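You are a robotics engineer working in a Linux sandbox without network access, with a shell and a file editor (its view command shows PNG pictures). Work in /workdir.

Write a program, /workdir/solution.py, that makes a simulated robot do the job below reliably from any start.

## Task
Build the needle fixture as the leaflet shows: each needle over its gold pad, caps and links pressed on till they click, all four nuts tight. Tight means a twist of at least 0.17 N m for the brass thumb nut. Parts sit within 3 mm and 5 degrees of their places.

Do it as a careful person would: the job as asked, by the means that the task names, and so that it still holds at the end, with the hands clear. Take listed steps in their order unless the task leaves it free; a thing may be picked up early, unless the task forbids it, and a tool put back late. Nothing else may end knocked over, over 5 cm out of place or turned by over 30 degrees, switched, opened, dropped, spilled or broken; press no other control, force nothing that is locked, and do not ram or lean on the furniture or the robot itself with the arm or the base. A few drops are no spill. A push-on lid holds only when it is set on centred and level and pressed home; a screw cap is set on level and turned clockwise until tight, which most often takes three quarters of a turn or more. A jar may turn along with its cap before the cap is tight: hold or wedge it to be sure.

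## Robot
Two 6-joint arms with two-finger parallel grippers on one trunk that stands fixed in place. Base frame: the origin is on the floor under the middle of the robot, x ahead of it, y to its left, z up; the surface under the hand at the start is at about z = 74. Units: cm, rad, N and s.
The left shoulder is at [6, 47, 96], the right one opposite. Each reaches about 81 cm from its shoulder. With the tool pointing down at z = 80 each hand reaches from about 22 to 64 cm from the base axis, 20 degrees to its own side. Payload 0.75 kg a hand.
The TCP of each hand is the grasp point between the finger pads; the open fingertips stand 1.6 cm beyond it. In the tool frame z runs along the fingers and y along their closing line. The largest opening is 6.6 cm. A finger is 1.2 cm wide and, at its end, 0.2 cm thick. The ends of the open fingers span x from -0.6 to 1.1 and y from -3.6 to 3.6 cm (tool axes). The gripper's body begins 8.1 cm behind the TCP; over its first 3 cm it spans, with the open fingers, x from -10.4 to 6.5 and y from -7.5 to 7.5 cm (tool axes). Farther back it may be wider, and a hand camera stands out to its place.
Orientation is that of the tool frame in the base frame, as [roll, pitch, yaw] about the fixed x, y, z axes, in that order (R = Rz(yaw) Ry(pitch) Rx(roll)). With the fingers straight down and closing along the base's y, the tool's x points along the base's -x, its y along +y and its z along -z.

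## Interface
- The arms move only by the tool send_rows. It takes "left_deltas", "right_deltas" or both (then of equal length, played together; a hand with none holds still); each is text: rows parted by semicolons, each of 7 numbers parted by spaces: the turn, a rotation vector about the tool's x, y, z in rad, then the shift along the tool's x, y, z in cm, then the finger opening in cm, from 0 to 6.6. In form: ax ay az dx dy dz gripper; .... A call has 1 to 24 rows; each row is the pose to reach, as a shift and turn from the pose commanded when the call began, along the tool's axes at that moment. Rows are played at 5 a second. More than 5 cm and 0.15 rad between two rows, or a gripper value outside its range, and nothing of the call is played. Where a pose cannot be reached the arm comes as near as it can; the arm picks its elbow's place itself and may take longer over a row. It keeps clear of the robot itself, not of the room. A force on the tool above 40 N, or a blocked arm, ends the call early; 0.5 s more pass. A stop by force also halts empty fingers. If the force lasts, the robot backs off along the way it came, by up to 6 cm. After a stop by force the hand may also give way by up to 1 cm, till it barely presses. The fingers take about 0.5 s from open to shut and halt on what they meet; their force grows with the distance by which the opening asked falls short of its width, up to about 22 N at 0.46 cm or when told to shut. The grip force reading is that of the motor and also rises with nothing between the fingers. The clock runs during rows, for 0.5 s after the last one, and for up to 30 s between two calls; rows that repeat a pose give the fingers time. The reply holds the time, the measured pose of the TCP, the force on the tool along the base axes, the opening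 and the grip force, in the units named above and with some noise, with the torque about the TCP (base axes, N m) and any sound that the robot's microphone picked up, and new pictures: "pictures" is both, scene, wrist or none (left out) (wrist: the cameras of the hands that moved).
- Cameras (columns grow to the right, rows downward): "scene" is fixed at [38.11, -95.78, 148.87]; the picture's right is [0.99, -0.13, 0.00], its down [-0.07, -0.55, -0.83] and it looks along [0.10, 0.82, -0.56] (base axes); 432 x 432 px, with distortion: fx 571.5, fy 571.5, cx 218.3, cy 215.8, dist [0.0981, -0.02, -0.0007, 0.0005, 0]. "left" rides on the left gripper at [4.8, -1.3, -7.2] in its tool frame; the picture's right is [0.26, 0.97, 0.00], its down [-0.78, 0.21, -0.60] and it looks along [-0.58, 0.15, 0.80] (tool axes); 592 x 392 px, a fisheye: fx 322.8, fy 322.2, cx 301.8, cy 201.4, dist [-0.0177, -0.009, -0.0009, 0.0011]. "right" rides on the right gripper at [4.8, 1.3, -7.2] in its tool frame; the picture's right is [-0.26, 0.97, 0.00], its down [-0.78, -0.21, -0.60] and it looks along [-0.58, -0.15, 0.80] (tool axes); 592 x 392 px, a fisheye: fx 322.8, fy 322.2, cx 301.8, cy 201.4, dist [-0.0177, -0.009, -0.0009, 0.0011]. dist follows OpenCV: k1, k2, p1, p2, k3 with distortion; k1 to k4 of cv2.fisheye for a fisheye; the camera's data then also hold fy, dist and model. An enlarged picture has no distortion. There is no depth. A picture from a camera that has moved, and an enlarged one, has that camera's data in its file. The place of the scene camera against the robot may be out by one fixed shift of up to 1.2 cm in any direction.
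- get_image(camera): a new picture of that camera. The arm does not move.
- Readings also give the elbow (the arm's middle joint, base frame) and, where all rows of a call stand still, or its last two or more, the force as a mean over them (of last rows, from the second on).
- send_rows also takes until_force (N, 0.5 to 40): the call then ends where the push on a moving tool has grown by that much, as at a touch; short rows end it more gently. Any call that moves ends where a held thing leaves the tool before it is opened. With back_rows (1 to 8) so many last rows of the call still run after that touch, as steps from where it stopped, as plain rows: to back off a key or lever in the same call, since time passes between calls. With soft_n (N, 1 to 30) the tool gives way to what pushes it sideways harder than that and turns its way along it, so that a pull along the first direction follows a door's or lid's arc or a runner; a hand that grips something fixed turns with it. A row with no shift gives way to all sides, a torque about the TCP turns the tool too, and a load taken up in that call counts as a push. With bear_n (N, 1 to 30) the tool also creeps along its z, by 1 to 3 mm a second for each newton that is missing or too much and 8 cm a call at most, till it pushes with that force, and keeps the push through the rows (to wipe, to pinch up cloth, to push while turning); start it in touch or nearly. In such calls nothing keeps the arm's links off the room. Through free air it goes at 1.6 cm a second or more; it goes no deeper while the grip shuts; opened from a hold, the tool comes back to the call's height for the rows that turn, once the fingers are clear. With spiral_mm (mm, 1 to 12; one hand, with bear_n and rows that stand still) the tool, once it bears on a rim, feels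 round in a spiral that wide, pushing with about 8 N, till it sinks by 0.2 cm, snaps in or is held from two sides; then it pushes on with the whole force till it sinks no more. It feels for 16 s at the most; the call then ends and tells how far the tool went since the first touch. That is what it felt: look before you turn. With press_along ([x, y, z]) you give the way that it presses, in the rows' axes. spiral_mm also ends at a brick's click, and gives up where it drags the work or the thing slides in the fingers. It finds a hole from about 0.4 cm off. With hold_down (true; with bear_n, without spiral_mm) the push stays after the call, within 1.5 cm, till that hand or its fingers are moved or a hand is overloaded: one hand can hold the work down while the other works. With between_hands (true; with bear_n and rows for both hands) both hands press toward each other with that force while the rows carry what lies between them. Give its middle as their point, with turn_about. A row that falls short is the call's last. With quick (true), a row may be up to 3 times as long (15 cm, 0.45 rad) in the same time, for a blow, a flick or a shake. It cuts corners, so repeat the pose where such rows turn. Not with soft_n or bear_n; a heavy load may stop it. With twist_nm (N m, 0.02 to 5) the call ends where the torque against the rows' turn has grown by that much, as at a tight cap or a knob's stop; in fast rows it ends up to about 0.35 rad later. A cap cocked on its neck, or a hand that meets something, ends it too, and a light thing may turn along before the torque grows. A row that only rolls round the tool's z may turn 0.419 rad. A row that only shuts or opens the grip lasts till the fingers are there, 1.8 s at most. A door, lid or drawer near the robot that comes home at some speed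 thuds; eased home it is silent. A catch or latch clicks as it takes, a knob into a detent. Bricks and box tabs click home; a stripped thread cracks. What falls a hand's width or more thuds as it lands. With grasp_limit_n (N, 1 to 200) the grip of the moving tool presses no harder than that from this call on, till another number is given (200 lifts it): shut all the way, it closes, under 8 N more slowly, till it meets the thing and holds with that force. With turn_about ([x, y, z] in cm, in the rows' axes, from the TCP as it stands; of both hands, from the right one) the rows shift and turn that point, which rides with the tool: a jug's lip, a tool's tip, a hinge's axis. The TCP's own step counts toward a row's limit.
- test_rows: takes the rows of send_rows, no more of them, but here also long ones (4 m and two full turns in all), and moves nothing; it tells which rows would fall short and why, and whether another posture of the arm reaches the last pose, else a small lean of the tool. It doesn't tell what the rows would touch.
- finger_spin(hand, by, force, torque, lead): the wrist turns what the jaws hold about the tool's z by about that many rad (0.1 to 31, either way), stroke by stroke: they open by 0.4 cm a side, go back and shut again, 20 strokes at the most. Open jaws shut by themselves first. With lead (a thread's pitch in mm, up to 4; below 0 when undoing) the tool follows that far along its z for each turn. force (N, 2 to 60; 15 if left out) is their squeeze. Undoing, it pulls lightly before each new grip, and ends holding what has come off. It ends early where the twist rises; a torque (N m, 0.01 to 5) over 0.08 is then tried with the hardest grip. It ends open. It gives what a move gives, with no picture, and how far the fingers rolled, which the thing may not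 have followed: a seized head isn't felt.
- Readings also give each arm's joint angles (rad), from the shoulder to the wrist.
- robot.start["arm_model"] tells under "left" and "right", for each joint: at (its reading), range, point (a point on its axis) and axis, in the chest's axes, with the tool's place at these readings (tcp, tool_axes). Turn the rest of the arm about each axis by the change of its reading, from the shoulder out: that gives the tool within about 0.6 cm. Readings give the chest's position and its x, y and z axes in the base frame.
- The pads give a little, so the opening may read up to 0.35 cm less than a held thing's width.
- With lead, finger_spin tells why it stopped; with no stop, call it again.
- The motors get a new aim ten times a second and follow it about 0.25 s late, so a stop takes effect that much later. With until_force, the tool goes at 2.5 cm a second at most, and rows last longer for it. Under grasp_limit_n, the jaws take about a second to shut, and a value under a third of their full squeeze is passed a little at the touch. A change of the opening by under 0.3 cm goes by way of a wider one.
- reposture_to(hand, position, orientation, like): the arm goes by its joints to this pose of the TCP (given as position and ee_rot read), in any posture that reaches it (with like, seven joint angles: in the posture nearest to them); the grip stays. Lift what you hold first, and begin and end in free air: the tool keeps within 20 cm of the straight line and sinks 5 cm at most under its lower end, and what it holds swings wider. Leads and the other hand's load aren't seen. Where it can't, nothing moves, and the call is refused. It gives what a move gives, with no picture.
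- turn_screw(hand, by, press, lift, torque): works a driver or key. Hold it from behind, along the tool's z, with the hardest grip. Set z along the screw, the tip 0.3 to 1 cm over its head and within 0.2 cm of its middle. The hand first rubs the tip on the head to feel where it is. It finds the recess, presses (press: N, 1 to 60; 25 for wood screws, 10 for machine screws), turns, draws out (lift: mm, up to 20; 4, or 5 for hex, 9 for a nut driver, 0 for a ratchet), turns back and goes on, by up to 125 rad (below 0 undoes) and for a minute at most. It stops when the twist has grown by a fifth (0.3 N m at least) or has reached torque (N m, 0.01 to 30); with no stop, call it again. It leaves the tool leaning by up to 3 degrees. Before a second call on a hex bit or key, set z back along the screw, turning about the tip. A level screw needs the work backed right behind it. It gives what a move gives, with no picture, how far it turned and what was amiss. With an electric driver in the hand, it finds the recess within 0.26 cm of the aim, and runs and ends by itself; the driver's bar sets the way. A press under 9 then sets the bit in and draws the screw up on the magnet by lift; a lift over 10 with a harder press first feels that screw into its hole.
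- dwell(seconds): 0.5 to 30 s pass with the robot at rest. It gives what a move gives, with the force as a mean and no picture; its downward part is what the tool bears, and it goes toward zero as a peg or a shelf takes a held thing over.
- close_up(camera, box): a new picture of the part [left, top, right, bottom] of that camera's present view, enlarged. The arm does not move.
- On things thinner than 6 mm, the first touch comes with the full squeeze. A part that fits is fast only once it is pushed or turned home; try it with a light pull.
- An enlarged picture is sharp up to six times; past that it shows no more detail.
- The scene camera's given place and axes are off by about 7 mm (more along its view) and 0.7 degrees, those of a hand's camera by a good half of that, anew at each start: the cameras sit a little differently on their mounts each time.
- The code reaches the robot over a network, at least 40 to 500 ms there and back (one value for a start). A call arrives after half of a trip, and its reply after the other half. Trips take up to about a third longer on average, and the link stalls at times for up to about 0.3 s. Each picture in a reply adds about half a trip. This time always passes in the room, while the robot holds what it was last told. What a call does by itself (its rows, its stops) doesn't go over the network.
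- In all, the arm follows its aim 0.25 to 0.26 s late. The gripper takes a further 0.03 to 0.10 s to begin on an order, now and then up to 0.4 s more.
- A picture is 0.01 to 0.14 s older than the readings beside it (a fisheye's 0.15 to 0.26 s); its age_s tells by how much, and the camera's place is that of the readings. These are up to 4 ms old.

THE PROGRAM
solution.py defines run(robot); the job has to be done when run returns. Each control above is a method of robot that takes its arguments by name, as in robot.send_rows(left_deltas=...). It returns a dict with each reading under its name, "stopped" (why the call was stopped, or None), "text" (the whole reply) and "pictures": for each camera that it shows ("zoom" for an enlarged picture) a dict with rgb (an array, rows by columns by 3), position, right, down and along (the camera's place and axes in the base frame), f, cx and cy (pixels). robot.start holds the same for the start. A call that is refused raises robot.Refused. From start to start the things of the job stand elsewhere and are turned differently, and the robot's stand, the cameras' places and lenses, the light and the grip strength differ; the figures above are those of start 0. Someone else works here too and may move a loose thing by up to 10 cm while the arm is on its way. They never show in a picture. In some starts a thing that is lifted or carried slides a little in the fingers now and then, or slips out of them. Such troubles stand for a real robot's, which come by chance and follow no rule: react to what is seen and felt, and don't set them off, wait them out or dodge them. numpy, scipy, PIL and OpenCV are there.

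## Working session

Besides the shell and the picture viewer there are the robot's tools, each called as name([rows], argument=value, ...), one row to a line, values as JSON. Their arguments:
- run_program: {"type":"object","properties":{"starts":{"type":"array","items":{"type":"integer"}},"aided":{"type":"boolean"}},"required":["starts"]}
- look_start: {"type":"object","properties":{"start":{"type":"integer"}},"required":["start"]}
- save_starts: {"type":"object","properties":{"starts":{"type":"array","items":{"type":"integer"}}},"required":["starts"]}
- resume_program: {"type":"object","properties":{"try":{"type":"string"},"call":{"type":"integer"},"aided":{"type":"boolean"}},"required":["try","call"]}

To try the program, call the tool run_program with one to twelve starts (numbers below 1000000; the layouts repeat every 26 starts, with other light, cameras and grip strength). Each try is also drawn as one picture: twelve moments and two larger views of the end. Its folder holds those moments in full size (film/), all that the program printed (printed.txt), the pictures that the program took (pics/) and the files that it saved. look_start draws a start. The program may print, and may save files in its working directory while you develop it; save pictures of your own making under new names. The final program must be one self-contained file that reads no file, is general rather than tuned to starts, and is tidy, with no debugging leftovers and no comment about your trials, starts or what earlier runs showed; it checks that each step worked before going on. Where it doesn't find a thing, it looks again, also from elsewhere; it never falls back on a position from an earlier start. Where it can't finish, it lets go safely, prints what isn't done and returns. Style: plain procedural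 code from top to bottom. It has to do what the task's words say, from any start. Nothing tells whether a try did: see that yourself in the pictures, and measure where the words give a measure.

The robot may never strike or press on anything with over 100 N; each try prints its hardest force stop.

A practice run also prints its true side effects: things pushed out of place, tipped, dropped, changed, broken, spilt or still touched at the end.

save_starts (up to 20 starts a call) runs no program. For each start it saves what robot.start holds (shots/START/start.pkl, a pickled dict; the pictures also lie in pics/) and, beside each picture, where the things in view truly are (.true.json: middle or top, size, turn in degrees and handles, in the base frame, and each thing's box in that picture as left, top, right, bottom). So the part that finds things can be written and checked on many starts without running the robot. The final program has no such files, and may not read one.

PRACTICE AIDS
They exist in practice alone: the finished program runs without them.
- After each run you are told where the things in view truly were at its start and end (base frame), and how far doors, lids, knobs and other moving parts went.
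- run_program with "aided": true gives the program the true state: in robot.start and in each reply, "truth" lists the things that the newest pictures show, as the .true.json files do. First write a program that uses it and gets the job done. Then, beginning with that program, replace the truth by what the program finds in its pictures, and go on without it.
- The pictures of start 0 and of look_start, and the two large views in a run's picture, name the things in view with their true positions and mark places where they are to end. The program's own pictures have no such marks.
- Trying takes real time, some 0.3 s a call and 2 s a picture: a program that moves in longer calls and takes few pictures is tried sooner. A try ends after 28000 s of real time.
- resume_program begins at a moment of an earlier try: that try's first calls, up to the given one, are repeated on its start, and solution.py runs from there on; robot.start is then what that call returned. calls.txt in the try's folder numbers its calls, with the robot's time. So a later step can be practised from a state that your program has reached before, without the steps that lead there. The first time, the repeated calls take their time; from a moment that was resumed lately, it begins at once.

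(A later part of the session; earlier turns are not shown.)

```bash
cd /workdir; ls; wc -l src/*; cat src/00_head.py src/03_parts.py src/04_steps.py
```

```text
__pycache__
dev
pics
runs
shots
solution.py
src
start0
    61 src/00_head.py
    39 src/03_parts.py
    52 src/04_steps.py
    19 src/05_dots.py
    86 src/10_geom.py
   191 src/20_arm.py
   138 src/30_camera.py
   165 src/40_calibrate.py
   145 src/45_start.py
   342 src/50_shapes.py
    89 src/55_map.py
   164 src/57_stock.py
   219 src/60_plan.py
   185 src/70_carry.py
   247 src/75_fit.py
   142 src/80_drag.py
    94 src/90_run.py
  2378 total
"""Builds the needle fixture.  Lengths are in cm and angles in rad."""
from functools import cache
from itertools import product

import cv2
import numpy as np
from numpy.linalg import inv
from scipy import fft
from scipy.spatial import cKDTree
from scipy.spatial.transform import Rotation

# The arms.
JOINTS = [0, 1, 3, 4, 5, 6]
OPEN = 6.6
TIP_IN_TOOL = (0.3, 0.0, 1.6)
LAG_LOW = np.array([-2.5, -0.66, -13.0, -3.0, -4.0, -2.5]) / 1000
LAG_HIGH = np.array([2.5, -0.1, -3.0, 3.0, 3.0, 2.5]) / 1000
STIFFNESS = 28500
ERROR_SPREAD = np.array([0.015, 0.01, 0.02, 0.05, 0.05, 0.05, 0.7, 0.7, 0.7, 0.006, 0.006, 0.006,
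                         0.7, 0.7, 0.4, 0.006, 0.006, 0.003, 0.004, 0.006, 0.006])
ARM_NOISE = np.repeat([0.02, 0.001], 3)
# One finger, from the middle of its tip's inner edge: its outline, and solids that hold it.
FINGER_OUTLINE = [[0.495, 0.018, 0.018], [-0.495, 0.0, -0.018], [0.486, 0.175, 0.049],
                  [1.123, 1.51, -3.1], [-1.601, 0.307, -3.1]]
FINGER_HULLS = [
    [[0.5, 0, 0], [-0.5, 0, 0], [0.5, 0.18, 0.05], [-0.5, 0.18, 0.05], [1.35, 0.4, -4.2], [1.35, 2.0, -4.2],
     [-2.0, 0.4, -4.2], [-2.0, 2.0, -4.2]],
    [[1.5, 0.4, -4.2], [1.5, 3.0, -4.2], [-2.0, 0.4, -4.2], [-2.0, 3.0, -4.2], [2.0, 0.4, -7.5], [2.0, 3.0, -7.5],
     [-3.0, 0.6, -7.5], [-3.0, 3.0, -7.5]],
]
# Points on the gripper's body and its camera.
HAND_BODY = [[x, y * side, z] for side in (-1, 1) for x, y, z in (
    (-10.4, 2, -11), (-7, 2, -9.7), (-3, 7.5, -9.7), (0, 7.5, -9.7), (2.5, 7.5, -9.7), (0, 4, -9.0), (6.5, 2.8, -8.5),
    (3.5, 2.8, -7.3), (0, 7.5, -12.7))]

# The pictures: the least slope of an edge, and the merits from which a part is faint, likely, found and sure.
EDGE_SLOPE = 0.6
FAINT = 0.45
LIKELY = 0.52
FOUND = 0.57
SURE = 0.66

# The bench and the base.
TABLE = 74.0
PLATE_TOP = TABLE + 1.1
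PLATE_HALF = np.array([7.5, 10.0])
CARRY = TABLE + 10
OWN_STAND = 24.0
# Distance, angle ahead of the fingers, lean, turn and roll of the views that measure an arm.
CALIBRATION_VIEWS = [(34, 0.55, 0.1, 0.0, 0.0), (28, 0.5, 0.15, -0.6, 0.2), (25, 0.3, 0.5, -0.3, -0.2),
                     (30, 0.15, 0.6, 0.2, 0.1), (26, 0.5, 0.1, 0.5, -0.2), (38, 0.75, -0.1, 0.2, 0.0),
                     (25, 0.6, 0.0, -0.1, 0.0), (30, 0.4, 0.3, 0.4, 0.0), (30, 0.4, 0.3, -0.4, 0.0),
                     (34, 0.3, 0.5, 0.0, 0.0)]
# Places round the base over which the table is searched.
SURVEY = [(8, 0), (-6, 14), (8, 14), (8, 27), (-6, 27), (-20, 27), (-20, 14),
          (-20, 0), (-20, -14), (-20, -27), (-6, -27), (8, -27), (8, -14), (-6, -14)]
# The map of the table: its corner, its size in cells, and the heights at which it tells what is solid.
MAP_LOW = np.array([18.0, -62.0])
MAP_SIZE = (280, 496)
CELL = 0.25
LEVELS = np.arange(1.0, 15.0)

# The parts.  A solid is (x, y, bottom, top, radius) or (x, y, bottom, top, half along x, half along y);
# a mark is an outline on one: (x, y, z, radius) or (x, y, z, half along x, half along y).
# "period" is the turn about z after which a part looks the same; "rests" are (roll, pitch, height) as it may lie.
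QUARTER = np.pi / 2
SHAPES = {
    "nest": {"colour": "blue", "count": 1, "period": np.pi, "rests": [(0, 0, 0)],
             "solids": [(0, 0, 0, 1.24, 4.75, 2.83), (5.6, 0, 0, 1.24, 0.935), (-5.6, 0, 0, 1.24, 0.935)],
             "marks": [(0, 0, 1.24, 4.35, 2.5), (5.6, 0, 1.24, 0.33), (-5.6, 0, 1.24, 0.33)]},
    "board": {"colour": "red", "count": 1, "period": 2 * np.pi, "rests": [(0, 0, 0)],
              "solids": [(0, 0, 0, 0.16, 4.3, 2.39), (0, -0.9, 0.16, 1.64, 1.09, 0.735)],
              "marks": [(x, 1.6, 0.17, 0.295) for x in (-3, -1, 1, 3)]},
    "cap": {"colour": "white", "count": 2, "period": 0, "rests": [(0, 0, 0), (0, 2.04, 0), (0, np.pi, 0)],
            "solids": [(0, 0, 0, 0.25, 1.6), (0, 0, 0.25, 1.68, 0.785)], "marks": []},
    "pillar": {"colour": "steel", "count": 4, "period": 0, "rests": [(0, 0, 0), (0, QUARTER, 0)],
               "solids": [(0, 0, 0.07, 2.33, 0.79), (0, 0, 0, 2.4, 0.72)], "marks": [(0, 0, 2.4, 0.37), (0, 0, 0, 0.37)]},
    "nut": {"colour": "brass", "count": 4, "period": 0, "rests": [(0, 0, 0), (0, QUARTER, 0), (0, np.pi, 0)],
            "solids": [(0, 0, 0.82, 1.85, 1.19), (0, 0, 0, 0.82, 0.82)],
            "marks": [(0, 0, 1.93, 1.07), (0, 0, 1.93, 0.335), (0, 0, 0, 0.335)]},
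}
for COLOUR in ("red", "black"):
    SHAPES[COLOUR + " link"] = {
        "colour": COLOUR, "count": 1, "period": np.pi, "rests": [(0, 0, 0), (QUARTER, 0, 0), (np.pi, 0, 0)], "marks": [],
        "solids": [(0, 0, 1.13, 3.07, 1.47, 0.53), (0.95, 0, 0, 1.13, 0.15), (-0.95, 0, 0, 1.13, 0.15)]}
for COLOUR, LENGTH in (("red", 8.1), ("yellow", 7.02), ("green", 7.02), ("black", 8.1)):
    SHAPES[COLOUR + " arm"] = {
        "colour": COLOUR, "count": 1, "period": 2 * np.pi,
        "rests": [(0, -0.16, 0), (0, 0, 0.9), (QUARTER, 0.07, 0), (0, -0.55, 0)],
        "solids": [(0, 0, 0, 0.89, 0.895), ((LENGTH + 0.85) / 2, 0, 0.02, 0.86, (LENGTH - 0.85) / 2, 0.285),
                   (LENGTH - 0.28, 0, -1.19, 0.02, 0.09)],
        "marks": [(0, 0, 0.89, 0.34), (0, 0, 0, 0.34)]}
# Ranges of log(red / green), log(blue / green) and log(brightness) for each colour.
COLOURS = {
    "red": [(0.4, 3), (-0.15, 0.6), (3, 6)], "yellow": [(-0.05, 0.35), (-2, -0.3), (3.5, 6)],
    "brass": [(-0.05, 0.4), (-2, -0.25), (3.5, 6)], "green": [(-2, -0.35), (-0.8, -0.08), (3, 6)],
    "blue": [(-0.7, -0.2), (0.1, 0.7), (4.4, 6)], "black": [(-0.25, 0.1), (-0.1, 0.3), (0, 4.7)],
    "white": [(-0.15, 0.08), (-0.08, 0.15), (5.0, 6)], "steel": [(-0.25, 0.1), (-0.1, 0.3), (4.0, 6)],
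}
RANDOM = np.random.default_rng(0)

# The base, in its own axes, from the top of its plate.
STUDS = [(5.2, y) for y in (7.2, 2.4, -2.4, -7.2)]
PINS = [(-3, y) for y in (5.6, -5.6)]
SOCKETS = [(-6.2, y) for y in (8.75, 6.85, -6.85, -8.75)]
ARM_YAWS = [np.arctan2(pad - y, -1.4 - x) for (x, y), pad in zip(STUDS, (3, 1, -1, -3))]
BASE = {"solids": [(0, 0, -1.1, 0, *PLATE_HALF)] + [(*at, 0, 4.0, 0.3) for at in STUDS] + [(*at, 0, 2.2, 0.3) for at in PINS]
        + [(*at, 0, 1.15, 0.55) for at in SOCKETS]
        + [(x + 3 * np.cos(yaw), y + 3 * np.sin(yaw), 0, 3.25, 0.75) for (x, y), yaw in zip(STUDS, ARM_YAWS)]}
# The leaflet's steps: a part, its x, y, z and yaw on the base, and how far over that it first touches.
STEPS = ([("nest", (-3, 0, 0, QUARTER), 2.2), ("board", (-3, 0, 1.0, -QUARTER), 0.25)]
         + [("cap", (*at, 1.24, 0), 1.0) for at in PINS]
         + [("red link", (-6.2, 7.8, 0, QUARTER), 1.15), ("black link", (-6.2, -7.8, 0, QUARTER), 1.15)]
         + [("pillar", (*at, 0, 0), 4.0) for at in STUDS]
         + [(colour + " arm", (*at, 2.4, yaw), 1.6)
            for colour, at, yaw in zip(("red", "yellow", "green", "black"), STUDS, ARM_YAWS)]
         + [("nut", (*at, 3.3, 0), 0.7) for at in STUDS])
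SNAPS = ("cap", "red link", "black link")
NUT_TWIST = 0.21

# Ways to hold a part: where the pads touch, where the fingertips then are (across and past that), the widths along
# y and z there, the hand's headings, its largest lean, its rolls, and a cost; from 5 on the part can't be fitted so.
# For reach, the hand may come at some with a skew (a roll and a turn); the part squares up as the fingers shut.
ROUND = np.arange(24) * np.pi / 12
ALONG = np.array([0, np.pi])
SIDES = np.arange(4) * QUARTER
SQUARE = [(0, 0)]
TURNED = SQUARE + [(0, way * turn) for way in (-1, 1) for turn in (0.25, 0.5, 0.75)]
SKEWED = TURNED + [(turn, 0) for _, turn in TURNED[1:]]
GRIPS = {
    "nest": [((x, 0, 0.75), (0, 0.45), (5.66, 0), ALONG, 0.8, [0], SQUARE, abs(x) / 4) for x in (0, -2.4, 2.4)],
    "board": [((0, -0.9, 1.1), (0, 0.5), (1.47, 0), ALONG, 0.9, [0], TURNED, 0),
              ((0, -0.9, 1.1), (0, 0.5), (2.18, 0), ALONG + QUARTER, 0.9, [0], SQUARE, 0.5)],
    "cap": [((0, 0, 1.15), (0, 0.45), (1.57, 0), ROUND, 0.9, [0], SQUARE, 0),
            ((0, 0, 0.12), (0, 0.3), (3.2, 0), ROUND, 3.2, [0], SQUARE, 7)],
    "pillar": [((0, 0, 1.7), (0, 0.6), (1.58, 0), ROUND, 2.5, [0], SQUARE, 0),
               ((0, 0, 1.8), (0, 0.2), (1.58, 0), ROUND, 0.9, [0], SQUARE, 14)],
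    "nut": [((0, 0, 1.3), (0.33, 1.0), (2.38, 0), ROUND, 0, [0], SQUARE, 0),
            ((0, 0, 1.35), (0, 0.6), (2.38, 0), ROUND, 3.2, [0], SQUARE, 5),
            ((0, 0, 1.35), (0, 0.25), (2.38, 0), ROUND, 0.9, [0], SQUARE, 14)],
    "link": [((0, 0, 2.4), (0, 0.5), (1.08, 0), ALONG, 0.9, [0], TURNED, 0),
             ((0, 0, 2.2), (0, 0.4), (2.98, 0), ALONG + QUARTER, 3.2, [0], SQUARE, 1)],
    "arm": [((0, 0, 0.55), (0, 0.3), (1.79, 0), np.pi + np.array([0, -0.4, 0.4]), 0.9, [0], SQUARE, 0),
            ((0, 0, 0.55), (0, 0.3), (1.79, 0), [0, -0.4, 0.4], 0.9, [0], SQUARE, 5),
            ((0, 0, 0.44), (0, 0.2), (1.79, 0.89), ALONG, 0.9, SIDES[1:], SQUARE, 5),
            ((2.0, 0, 0.44), (0, 0.25), (0.57, 0.84), ALONG, 0.9, SIDES, SKEWED, 7),
            ((4.5, 0, 0.44), (0, 0.25), (0.57, 0.84), ALONG, 0.9, SIDES, SKEWED, 7)],
    "socket": [((0, 0, 0.7), (0, 0.4), (1.1, 0), ROUND, 0.9, [0], SQUARE, 0)],
}
# How a held part may have moved: its slide along the fingers, the spread of x, y, z, pitch and swivel, and a doubt.
SLIDES = [(0.0, (0.12, 0.04, 0.0, 0.0, 0.05), 0.0), (0.1, (0.15, 0.04, 0.25, 0.0, 0.05), 0.05),
          (0.6, (0.2, 0.04, 0.25, 0.0, 0.05), 0.06), (0.1, (0.25, 0.04, 0.25, 0.12, 0.15), 0.09)]
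```

```bash
cd /workdir; cat src/55_map.py src/60_plan.py
```

```text
# ---------------------------------------------------------------- a map of the table

def map_points(z, step=1):
    x, y = np.mgrid[0:MAP_SIZE[0]:step, 0:MAP_SIZE[1]:step] * CELL + MAP_LOW[:, None, None]
    return np.dstack([x, y, np.full(x.shape, z)])


def cells_of(points):
    cells = np.clip(np.round((points[..., :2] - MAP_LOW) / CELL).astype(int), 0, np.subtract(MAP_SIZE, 1))
    return cells[..., 0], cells[..., 1]


def widened(layer, distance):
    size = 2 * int(round(distance / CELL)) + 1
    return cv2.dilate(layer.astype(np.float32), cv2.getStructuringElement(cv2.MORPH_ELLIPSE, (size, size)))


def table_colour(views, plate):
    """The table's colour for one camera, taken from round the base."""
    corners = plate_corners(plate, 3.0, TABLE - PLATE_TOP)
    ring = np.concatenate([line(a, b, 0.5)[:, :3] for a, b in zip(corners, np.roll(corners, 1, axis=0))])
    colours = []
    for view in views:
        pixels = project(view, ring)
        colours.append(sample(view["rgb"], pixels[None])[0][shown(view, pixels)])
    colours = np.log(np.concatenate(colours) + 10.0)
    grey = np.ptp(colours, axis=1) < 0.2
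    colours = colours[grey] if grey.sum() > 20 else colours
    return np.median(colours[colours[:, 1] >= np.percentile(colours[:, 1], 40)], axis=0)


def bare_table(view, colour):
    """The pixels that show the table: wide, smooth stretches of its colour."""
    level = np.log(softened(view, 0.7 + view["f"] / 900) + 10) - colour
    slope = np.hypot(cv2.Sobel(level, -1, 1, 0), cv2.Sobel(level, -1, 0, 1)).max(axis=2) / 8 * view["f"] / 34
    bare = (np.ptp(level, axis=2) < 0.1) & (np.abs(level[..., 1] + 0.05) < 0.42) & (slope < 0.35) & (view["clear"] > 0.015)
    _, labels, stats, _ = cv2.connectedComponentsWithStats(bare.astype(np.uint8), connectivity=4)
    return (bare & (stats[labels, cv2.CC_STAT_AREA] > (0.2 * view["f"]) ** 2)).astype(np.uint8)


def note_table(bench, view, colour):
    """Strikes from the map whatever the view looks through on its way to the bare table."""
    bare = bare_table(view, colour)
    points = map_points(TABLE)
    bench["free"] |= sample(bare, project(view, points.reshape(-1, 3)).reshape(MAP_SIZE + (2,))) > 0
    for level, z in zip(bench["solid"], LEVELS):
        points = map_points(TABLE + z, 2)[level]
        if len(points):
            pixels = np.clip(project(view, points), 0, np.subtract(bare.shape[::-1], 1)).astype(int)
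            level[level] = bare[pixels[:, 1], pixels[:, 0]] == 0


def heights(things):
    """How high some shapes, each at its pose, stand over each cell of the table."""
    layer = np.zeros(MAP_SIZE, np.float32)
    for shape, pose in things:
        points = apply(pose, body_of(shape, 0.18))
        np.maximum.at(layer, cells_of(points), np.maximum(points[:, 2] - TABLE, 0.05))
    return layer


def shapes_of(parts):
    return [(SHAPES[part["kind"]], part["pose"]) for part in parts]


def on_base(bench, plate):
    """The base and what is fitted to it, were it at plate."""
    return [(BASE, plate)] + [(SHAPES[part["kind"]], plate @ part["goal"]) for part in bench["fitted"]]


def note_clutter(bench):
    """Notes where things that are no part of the job stand, and how high they may be."""
    bench["free"] |= widened(heights(on_base(bench, bench["plate"]) + shapes_of(bench["parts"])) > 0, 1.2) > 0
    _, labels, stats, _ = cv2.connectedComponentsWithStats((~bench["free"]).astype(np.uint8))
    bench["free"] |= stats[labels, cv2.CC_STAT_AREA] < 1.5 / CELL ** 2
    top = cv2.resize(np.cumprod(bench["solid"], axis=0).sum(axis=0).astype(np.float32), MAP_SIZE[::-1])
    bench["front edge"] = np.argmax(bench["free"].sum(axis=1) > 30 / CELL) + int(1.5 / CELL)
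    top[:bench["front edge"]] = 0
    bench["clutter"] = top * ~bench["free"]


def obstacles(things, clutter):
    """Height maps of what the hand must not touch, should keep off, had better keep off, and might touch."""
    layer = heights(things)
    layer[:int((OWN_STAND - MAP_LOW[0]) / CELL)] = 10
    layers = np.dstack([layer, widened(layer, 0.5), widened(layer, 1.2), clutter])
    return np.where(layers > 0, layers, [-0.4, -1, -1, -1]).astype(np.float32)


# ---------------------------------------------------------------- choosing grips and places

@cache
def grips_for(kind):
    """All the ways to hold a kind of part, in its axes; swivel is an axis about which the pads leave it free."""
    grips = []
    for touch, (across, past), (wide, high), turns, most, rolls, skews, cost in GRIPS[kind.split()[-1]]:
        leans = np.arange(-int(most / 0.15), int(most / 0.15) + 1) * 0.15
        for turn, lean, roll, (tilt, twist), spare in product(turns, leans, rolls, skews, (1.6, 0.8)):
            side, hand = frame(touch, rot([roll, 0, 0])), hand_frame((0, 0, 0), turn, lean) @ frame((across, 0, past))
            width = wide * abs(np.cos(roll)) + high * abs(np.sin(roll))
            span = width + 0.6 * abs(tilt) + 2.0 * abs(twist)
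            extra = 0.8 * (spare < 1) + 5 * (abs(lean) > 0.46 and cost < 5) + 20 * abs(tilt) + 26 * abs(twist)
            grips.append((side @ hand, side @ frame(R=rot([tilt, 0, twist])) @ hand, touch, (0, 0, "arm" in kind and width > 1.5),
                          width, span, min(OPEN, span + spare), 0.45 - 0.5 * abs(tilt), cost + extra))
    return np.array(grips, dtype=[("frame", float, (4, 4)), ("approach", float, (4, 4)), ("touch", float, 3), ("swivel", float, 3)]
                    + [(name, float) for name in ("width", "span", "opening", "give", "cost")])


def off_table(tips, grips):
    """The fingertips' frames raised so that the open fingers clear the table, and the cost of so shallow a grip."""
    drop = 0.5 * np.abs(tips[..., 2, 0]) + (grips["opening"] / 2 + 0.18) * np.abs(tips[..., 2, 1])
    lift = np.maximum(0, TABLE + 0.12 + drop - tips[..., 2, 3])
    tips = tips.copy()
    tips[..., 2, 3] += lift
    return tips, np.where(lift < grips["give"], 3 * lift, np.inf)


@cache
def hand_points():
    """Points on the hand, and how each moves along y with the width held and with the opening."""
    low, high = np.array(FINGER_HULLS[0]).reshape(2, 4, 3)
    high = high[[0, 2, 1, 3]]
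    finger = np.concatenate([low + t * (high - low) for t in (0, 0.15, 0.3, 0.5, 0.75, 1)])
    outer = np.tile([0, 0, 0.5, 0.5], 6)
    still = np.zeros(len(HAND_BODY))
    return (np.r_[finger, finger * [1, -1, 1], HAND_BODY], np.r_[0.5 - outer, outer - 0.5, still], np.r_[outer, -outer, still])


def hand_costs(arm, tips, grips, layers):
    """How awkward each of some fingertip frames is: leaning, near the joints' stops or near things; inf if it won't do."""
    shape = tips.shape[:-2]
    tips, grips = tips.reshape(-1, 4, 4), np.broadcast_to(grips, shape).ravel()
    costs = np.full(len(tips), np.inf)
    rows = np.nonzero(tips[:, 2, 2] < -0.6)[0]
    margin = margin_of(arm, rough_joints(arm, tips[rows]))
    rows, margin = rows[margin > 0], margin[margin > 0]
    points, by_width, by_opening = hand_points()
    for first in range(0, len(rows), 2000):
        some, slack = rows[first:first + 2000], margin[first:first + 2000]
        local = np.tile(points, (len(some), 1, 1))
        local[..., 1] += grips["width"][some, None] * by_width + grips["opening"][some, None] * by_opening
        world = local @ tips[some, :3, :3].transpose(0, 2, 1) + tips[some, None, :3, 3]
        depth = (layers[cells_of(world)] - (world[..., 2:] - TABLE)).clip(0)
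        near = depth.max(axis=1).clip(0, 0.5)[:, 1:3] @ [4, 1.2] + 3 * np.tanh(depth[..., 3].sum(axis=1) / 12)
        cost = near + 5 * (1 + tips[some, 2, 2]) + 6 * np.maximum(0, 0.2 - slack) + 500 * np.maximum(0, 0.03 - slack)
        costs[some] = np.where(depth[..., 0].max(axis=1) > 0.1, np.inf, cost)
    return costs.reshape(shape)


def clutter_near(bench, point):
    """The clutter's heights; what a part at point lies on or beside can't be high."""
    near = np.linalg.norm(map_points(0)[..., :2] - point[:2], axis=2) < 3.5
    return np.where(near, bench["clutter"].clip(0, 2.0), bench["clutter"])


def room_for(bench, part):
    things = on_base(bench, bench["plate"]) + shapes_of(others_than(bench, part))
    return obstacles(things, clutter_near(bench, place_of(part)))


def pick_costs(arm, part, layers):
    """The cost of taking a part with each of its grips."""
    grips = grips_for(part["kind"])
    tips, shallow = off_table(part["pose"] @ grips["approach"], grips)
    costs = hand_costs(arm, tips, grips, layers) + grips["cost"] + shallow
    for tip in part.get("failed", []):
        costs += 4 * np.exp(-(np.abs(tips - tip)[:, :3] ** 2).sum(axis=(1, 2)))
    return costs


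def turns_of(kind):
    period = SHAPES[kind]["period"] or np.pi / 12
    return np.array([frame(R=rot_z(turn)) for turn in np.arange(0, 2 * np.pi - 1e-3, period)])


def site_costs(bench, arm, step, grips, plate):
    """The cost of fitting a part, held with each of the grips, at each of the turns at which it fits."""
    kind, goal, _ = step
    tips = (plate @ flat_frame(*goal) @ turns_of(kind))[:, None] @ grips["frame"]
    costs = hand_costs(arm, tips, grips, obstacles(on_base(bench, plate), bench["clutter"])) + 8 * (1 + tips[..., 2, 2])
    roll = -arm["sign"] * rough_joints(arm, tips)[..., 5]
    return costs + (3 * np.maximum(0, roll + 0.3) if kind == "nut" else 0.1 * np.abs(roll))


def fitting_costs(bench, arm, step, plate):
    """The same for all the grips of a part, at the best turn."""
    grips = grips_for(step[0])
    costs = np.full(len(grips), np.inf)
    costs[grips["cost"] < 5] = site_costs(bench, arm, step, grips[grips["cost"] < 5], plate).min(axis=0)
    return costs


def direct_way(bench, part, step):
    """The cost, the arm and the grip with which a part is best taken and fitted in one go."""
    layers, ways = room_for(bench, part), []
    for arm in bench["arms"]:
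        costs = pick_costs(arm, part, layers) + fitting_costs(bench, arm, step, bench["plate"])
        ways.append((costs.min(), arm, grips_for(part["kind"])[costs.argmin()]))
    return min(ways, key=lambda way: way[0])


def free_places(bench, arm, part, rest):
    """Random poses in which a part could be set down, and how cramped each is."""
    shape = SHAPES[part["kind"]]
    used = heights(on_base(bench, bench["plate"]) + shapes_of(others_than(bench, part))) > 0
    room = cv2.distanceTransform((bench["free"] & ~used & ~bench["reserved"]).astype(np.uint8), cv2.DIST_L2, 5) * CELL
    reach = np.linalg.norm(map_points(0)[..., :2] - arm["points"][1, :2], axis=2)
    spots = map_points(0)[(room > 1.0) & (reach < 70) & (map_points(0)[..., 0] < bench["first plate"][0, 3] + 9)]
    if not len(spots):
        return np.zeros((0, 4, 4)), np.zeros(0)
    poses = np.tile(np.eye(4), (8000, 1, 1))
    poses[:, :3, 3] = RANDOM.choice(spots, len(poses))
    poses[:, :3, :3] = Rotation.from_rotvec(RANDOM.uniform(-np.pi, np.pi, (len(poses), 1)) * [0, 0, 1]).as_matrix()
    poses = poses @ resting(shape, rest)
    body = body_of(shape, 1.2)
    gaps = room[cells_of(body @ poses[:, :3, :3].transpose(0, 2, 1) + poses[:, None, :3, 3])].min(axis=1)
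    chosen = np.nonzero(gaps > 0.7)[0][:700]
    return poses[chosen], 1.5 * np.maximum(0, 2.0 - gaps[chosen])


def fewer(costs, count):
    """The indices of some of the cheapest of the finite costs, chosen with a little chance."""
    order = np.argsort(costs + RANDOM.uniform(0, 2.5, len(costs)))[:count]
    return order[np.isfinite(costs[order])]


def onward_costs(bench, step, poses, layers, upright):
    """The cost of going on from each pose: of fitting the part from there, or else of standing it up."""
    grips = grips_for(step[0])
    site = apply(bench["planned plate"], step[1][:3])
    worker = nearest_arm(bench, site)
    costs = 25 + 0.5 * np.abs(np.linalg.norm(poses[:, :2, 3] - worker["points"][1, :2], axis=1) - 45)
    for arm in bench["arms"]:
        after = fitting_costs(bench, arm, step, bench["planned plate"]) if upright else np.where(
            grips["frame"][:, 2, 2] < -0.65, 8.0, np.inf)
        down = np.min(poses[:1, 2, :3] @ grips["frame"][:, :3, 2].T, axis=0) < -0.6
        some = fewer(np.where(down, after + grips["cost"], np.inf), 50)
        if len(some):
            tips, shallow = off_table(poses[:, None] @ grips["approach"][some], grips[some])
            then = hand_costs(arm, tips, grips[some], layers) + shallow + (after + grips["cost"])[some]
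            costs = np.minimum(costs, then.min(axis=1))
    return costs


def tipping(tips):
    """Whether one finger lies so far over the other that it tips a part over as the hand draws away."""
    return np.abs(tips[..., 2, 1]) > 0.72


def drawn_aside(tips):
    """The fingertips' frames drawn level toward the lower finger's side."""
    aside = tips.copy()
    aside[..., :2, 3] -= 5 * tips[..., :2, 1] * tips[..., 2:3, 1]
    return aside


def ways_down(kind):
    """The rests in which a part may be let go, each with the rest that it is then tipped into and a cost."""
    upright = SHAPES[kind]["rests"][0]
    ways = [(upright, upright, 0), ((np.pi, 0, 0), (np.pi, 0, 0), 80)]
    for side in (-1, 1):
        lying, aslant = (side * QUARTER, 0.07 * ("arm" in kind), 0), (side * 0.35, 0, 0)
        ways.append((lying, lying, 40))
        if "arm" in kind:
            ways += [((side * 0.7, -0.1, 0), upright, 8), ((side * 2.27, 0.07, 0), lying, 48)]
        if kind == "cap":
            ways.append((aslant, aslant, 8))
    return sorted(ways, key=lambda way: way[2])


def best_put(bench, arm, part, grips, costs):
    """The cost, the grip and the pose with which a part is best set down on its way to the base."""
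    shape, step = SHAPES[part["kind"]], next(step for step in STEPS[len(bench["fitted"]):] if step[0] == part["kind"])
    layers = obstacles(on_base(bench, bench["plate"]) + shapes_of(others_than(bench, part)), bench["clutter"])
    strict = layers.copy()
    strict[..., 0] = np.maximum(layers[..., 2], widened((bench["clutter"] + 1.5) * ~bench["free"], 1.2) - 0.4)
    best = (np.inf, None, None)
    for rest, outcome, extra in ways_down(part["kind"]):
        tips = resting(shape, rest) @ grips["frame"]
        suited = tipping(tips) & (grips["touch"][:, 0] < 3) if rest != outcome else ~tipping(tips)
        some = fewer(np.where((tips[:, 2, 2] < -0.6) & suited, costs, np.inf), 20)
        if not len(some) or costs[some].min() + extra > best[0] - 3:
            continue
        poses, cramped = free_places(bench, arm, part, rest)
        tips = poses[:, None] @ grips["frame"][some]
        totals = hand_costs(arm, tips, grips[some], layers if rest == outcome else strict) + costs[some] + cramped[:, None]
        if rest != outcome:
            totals += hand_costs(arm, drawn_aside(tips), grips[some], strict) + cramped[:, None]
        able = np.isfinite(totals).any(axis=1)
        if able.any():
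            poses, totals = poses[able], totals[able]
            ends = poses @ inv(resting(shape, rest)) @ resting(shape, outcome)
            far = np.linalg.norm(poses[:, :2, 3] - place_of(part)[:2], axis=1)
            totals += (onward_costs(bench, step, ends, layers, extra < 20) + extra + 0.02 * far)[:, None]
            i, j = np.unravel_index(totals.argmin(), totals.shape)
            best = min(best, (totals[i, j], grips[some[j]], poses[i]), key=lambda way: way[0])
    return best


def relay_way(bench, part):
    """The cost, the arm and the grip with which a part is best taken to a better place."""
    layers, ways = room_for(bench, part), []
    for arm in bench["arms"]:
        cost, grip, _ = best_put(bench, arm, part, grips_for(part["kind"]), pick_costs(arm, part, layers))
        ways.append((cost, arm, grip))
    return min(ways, key=lambda way: way[0])
```

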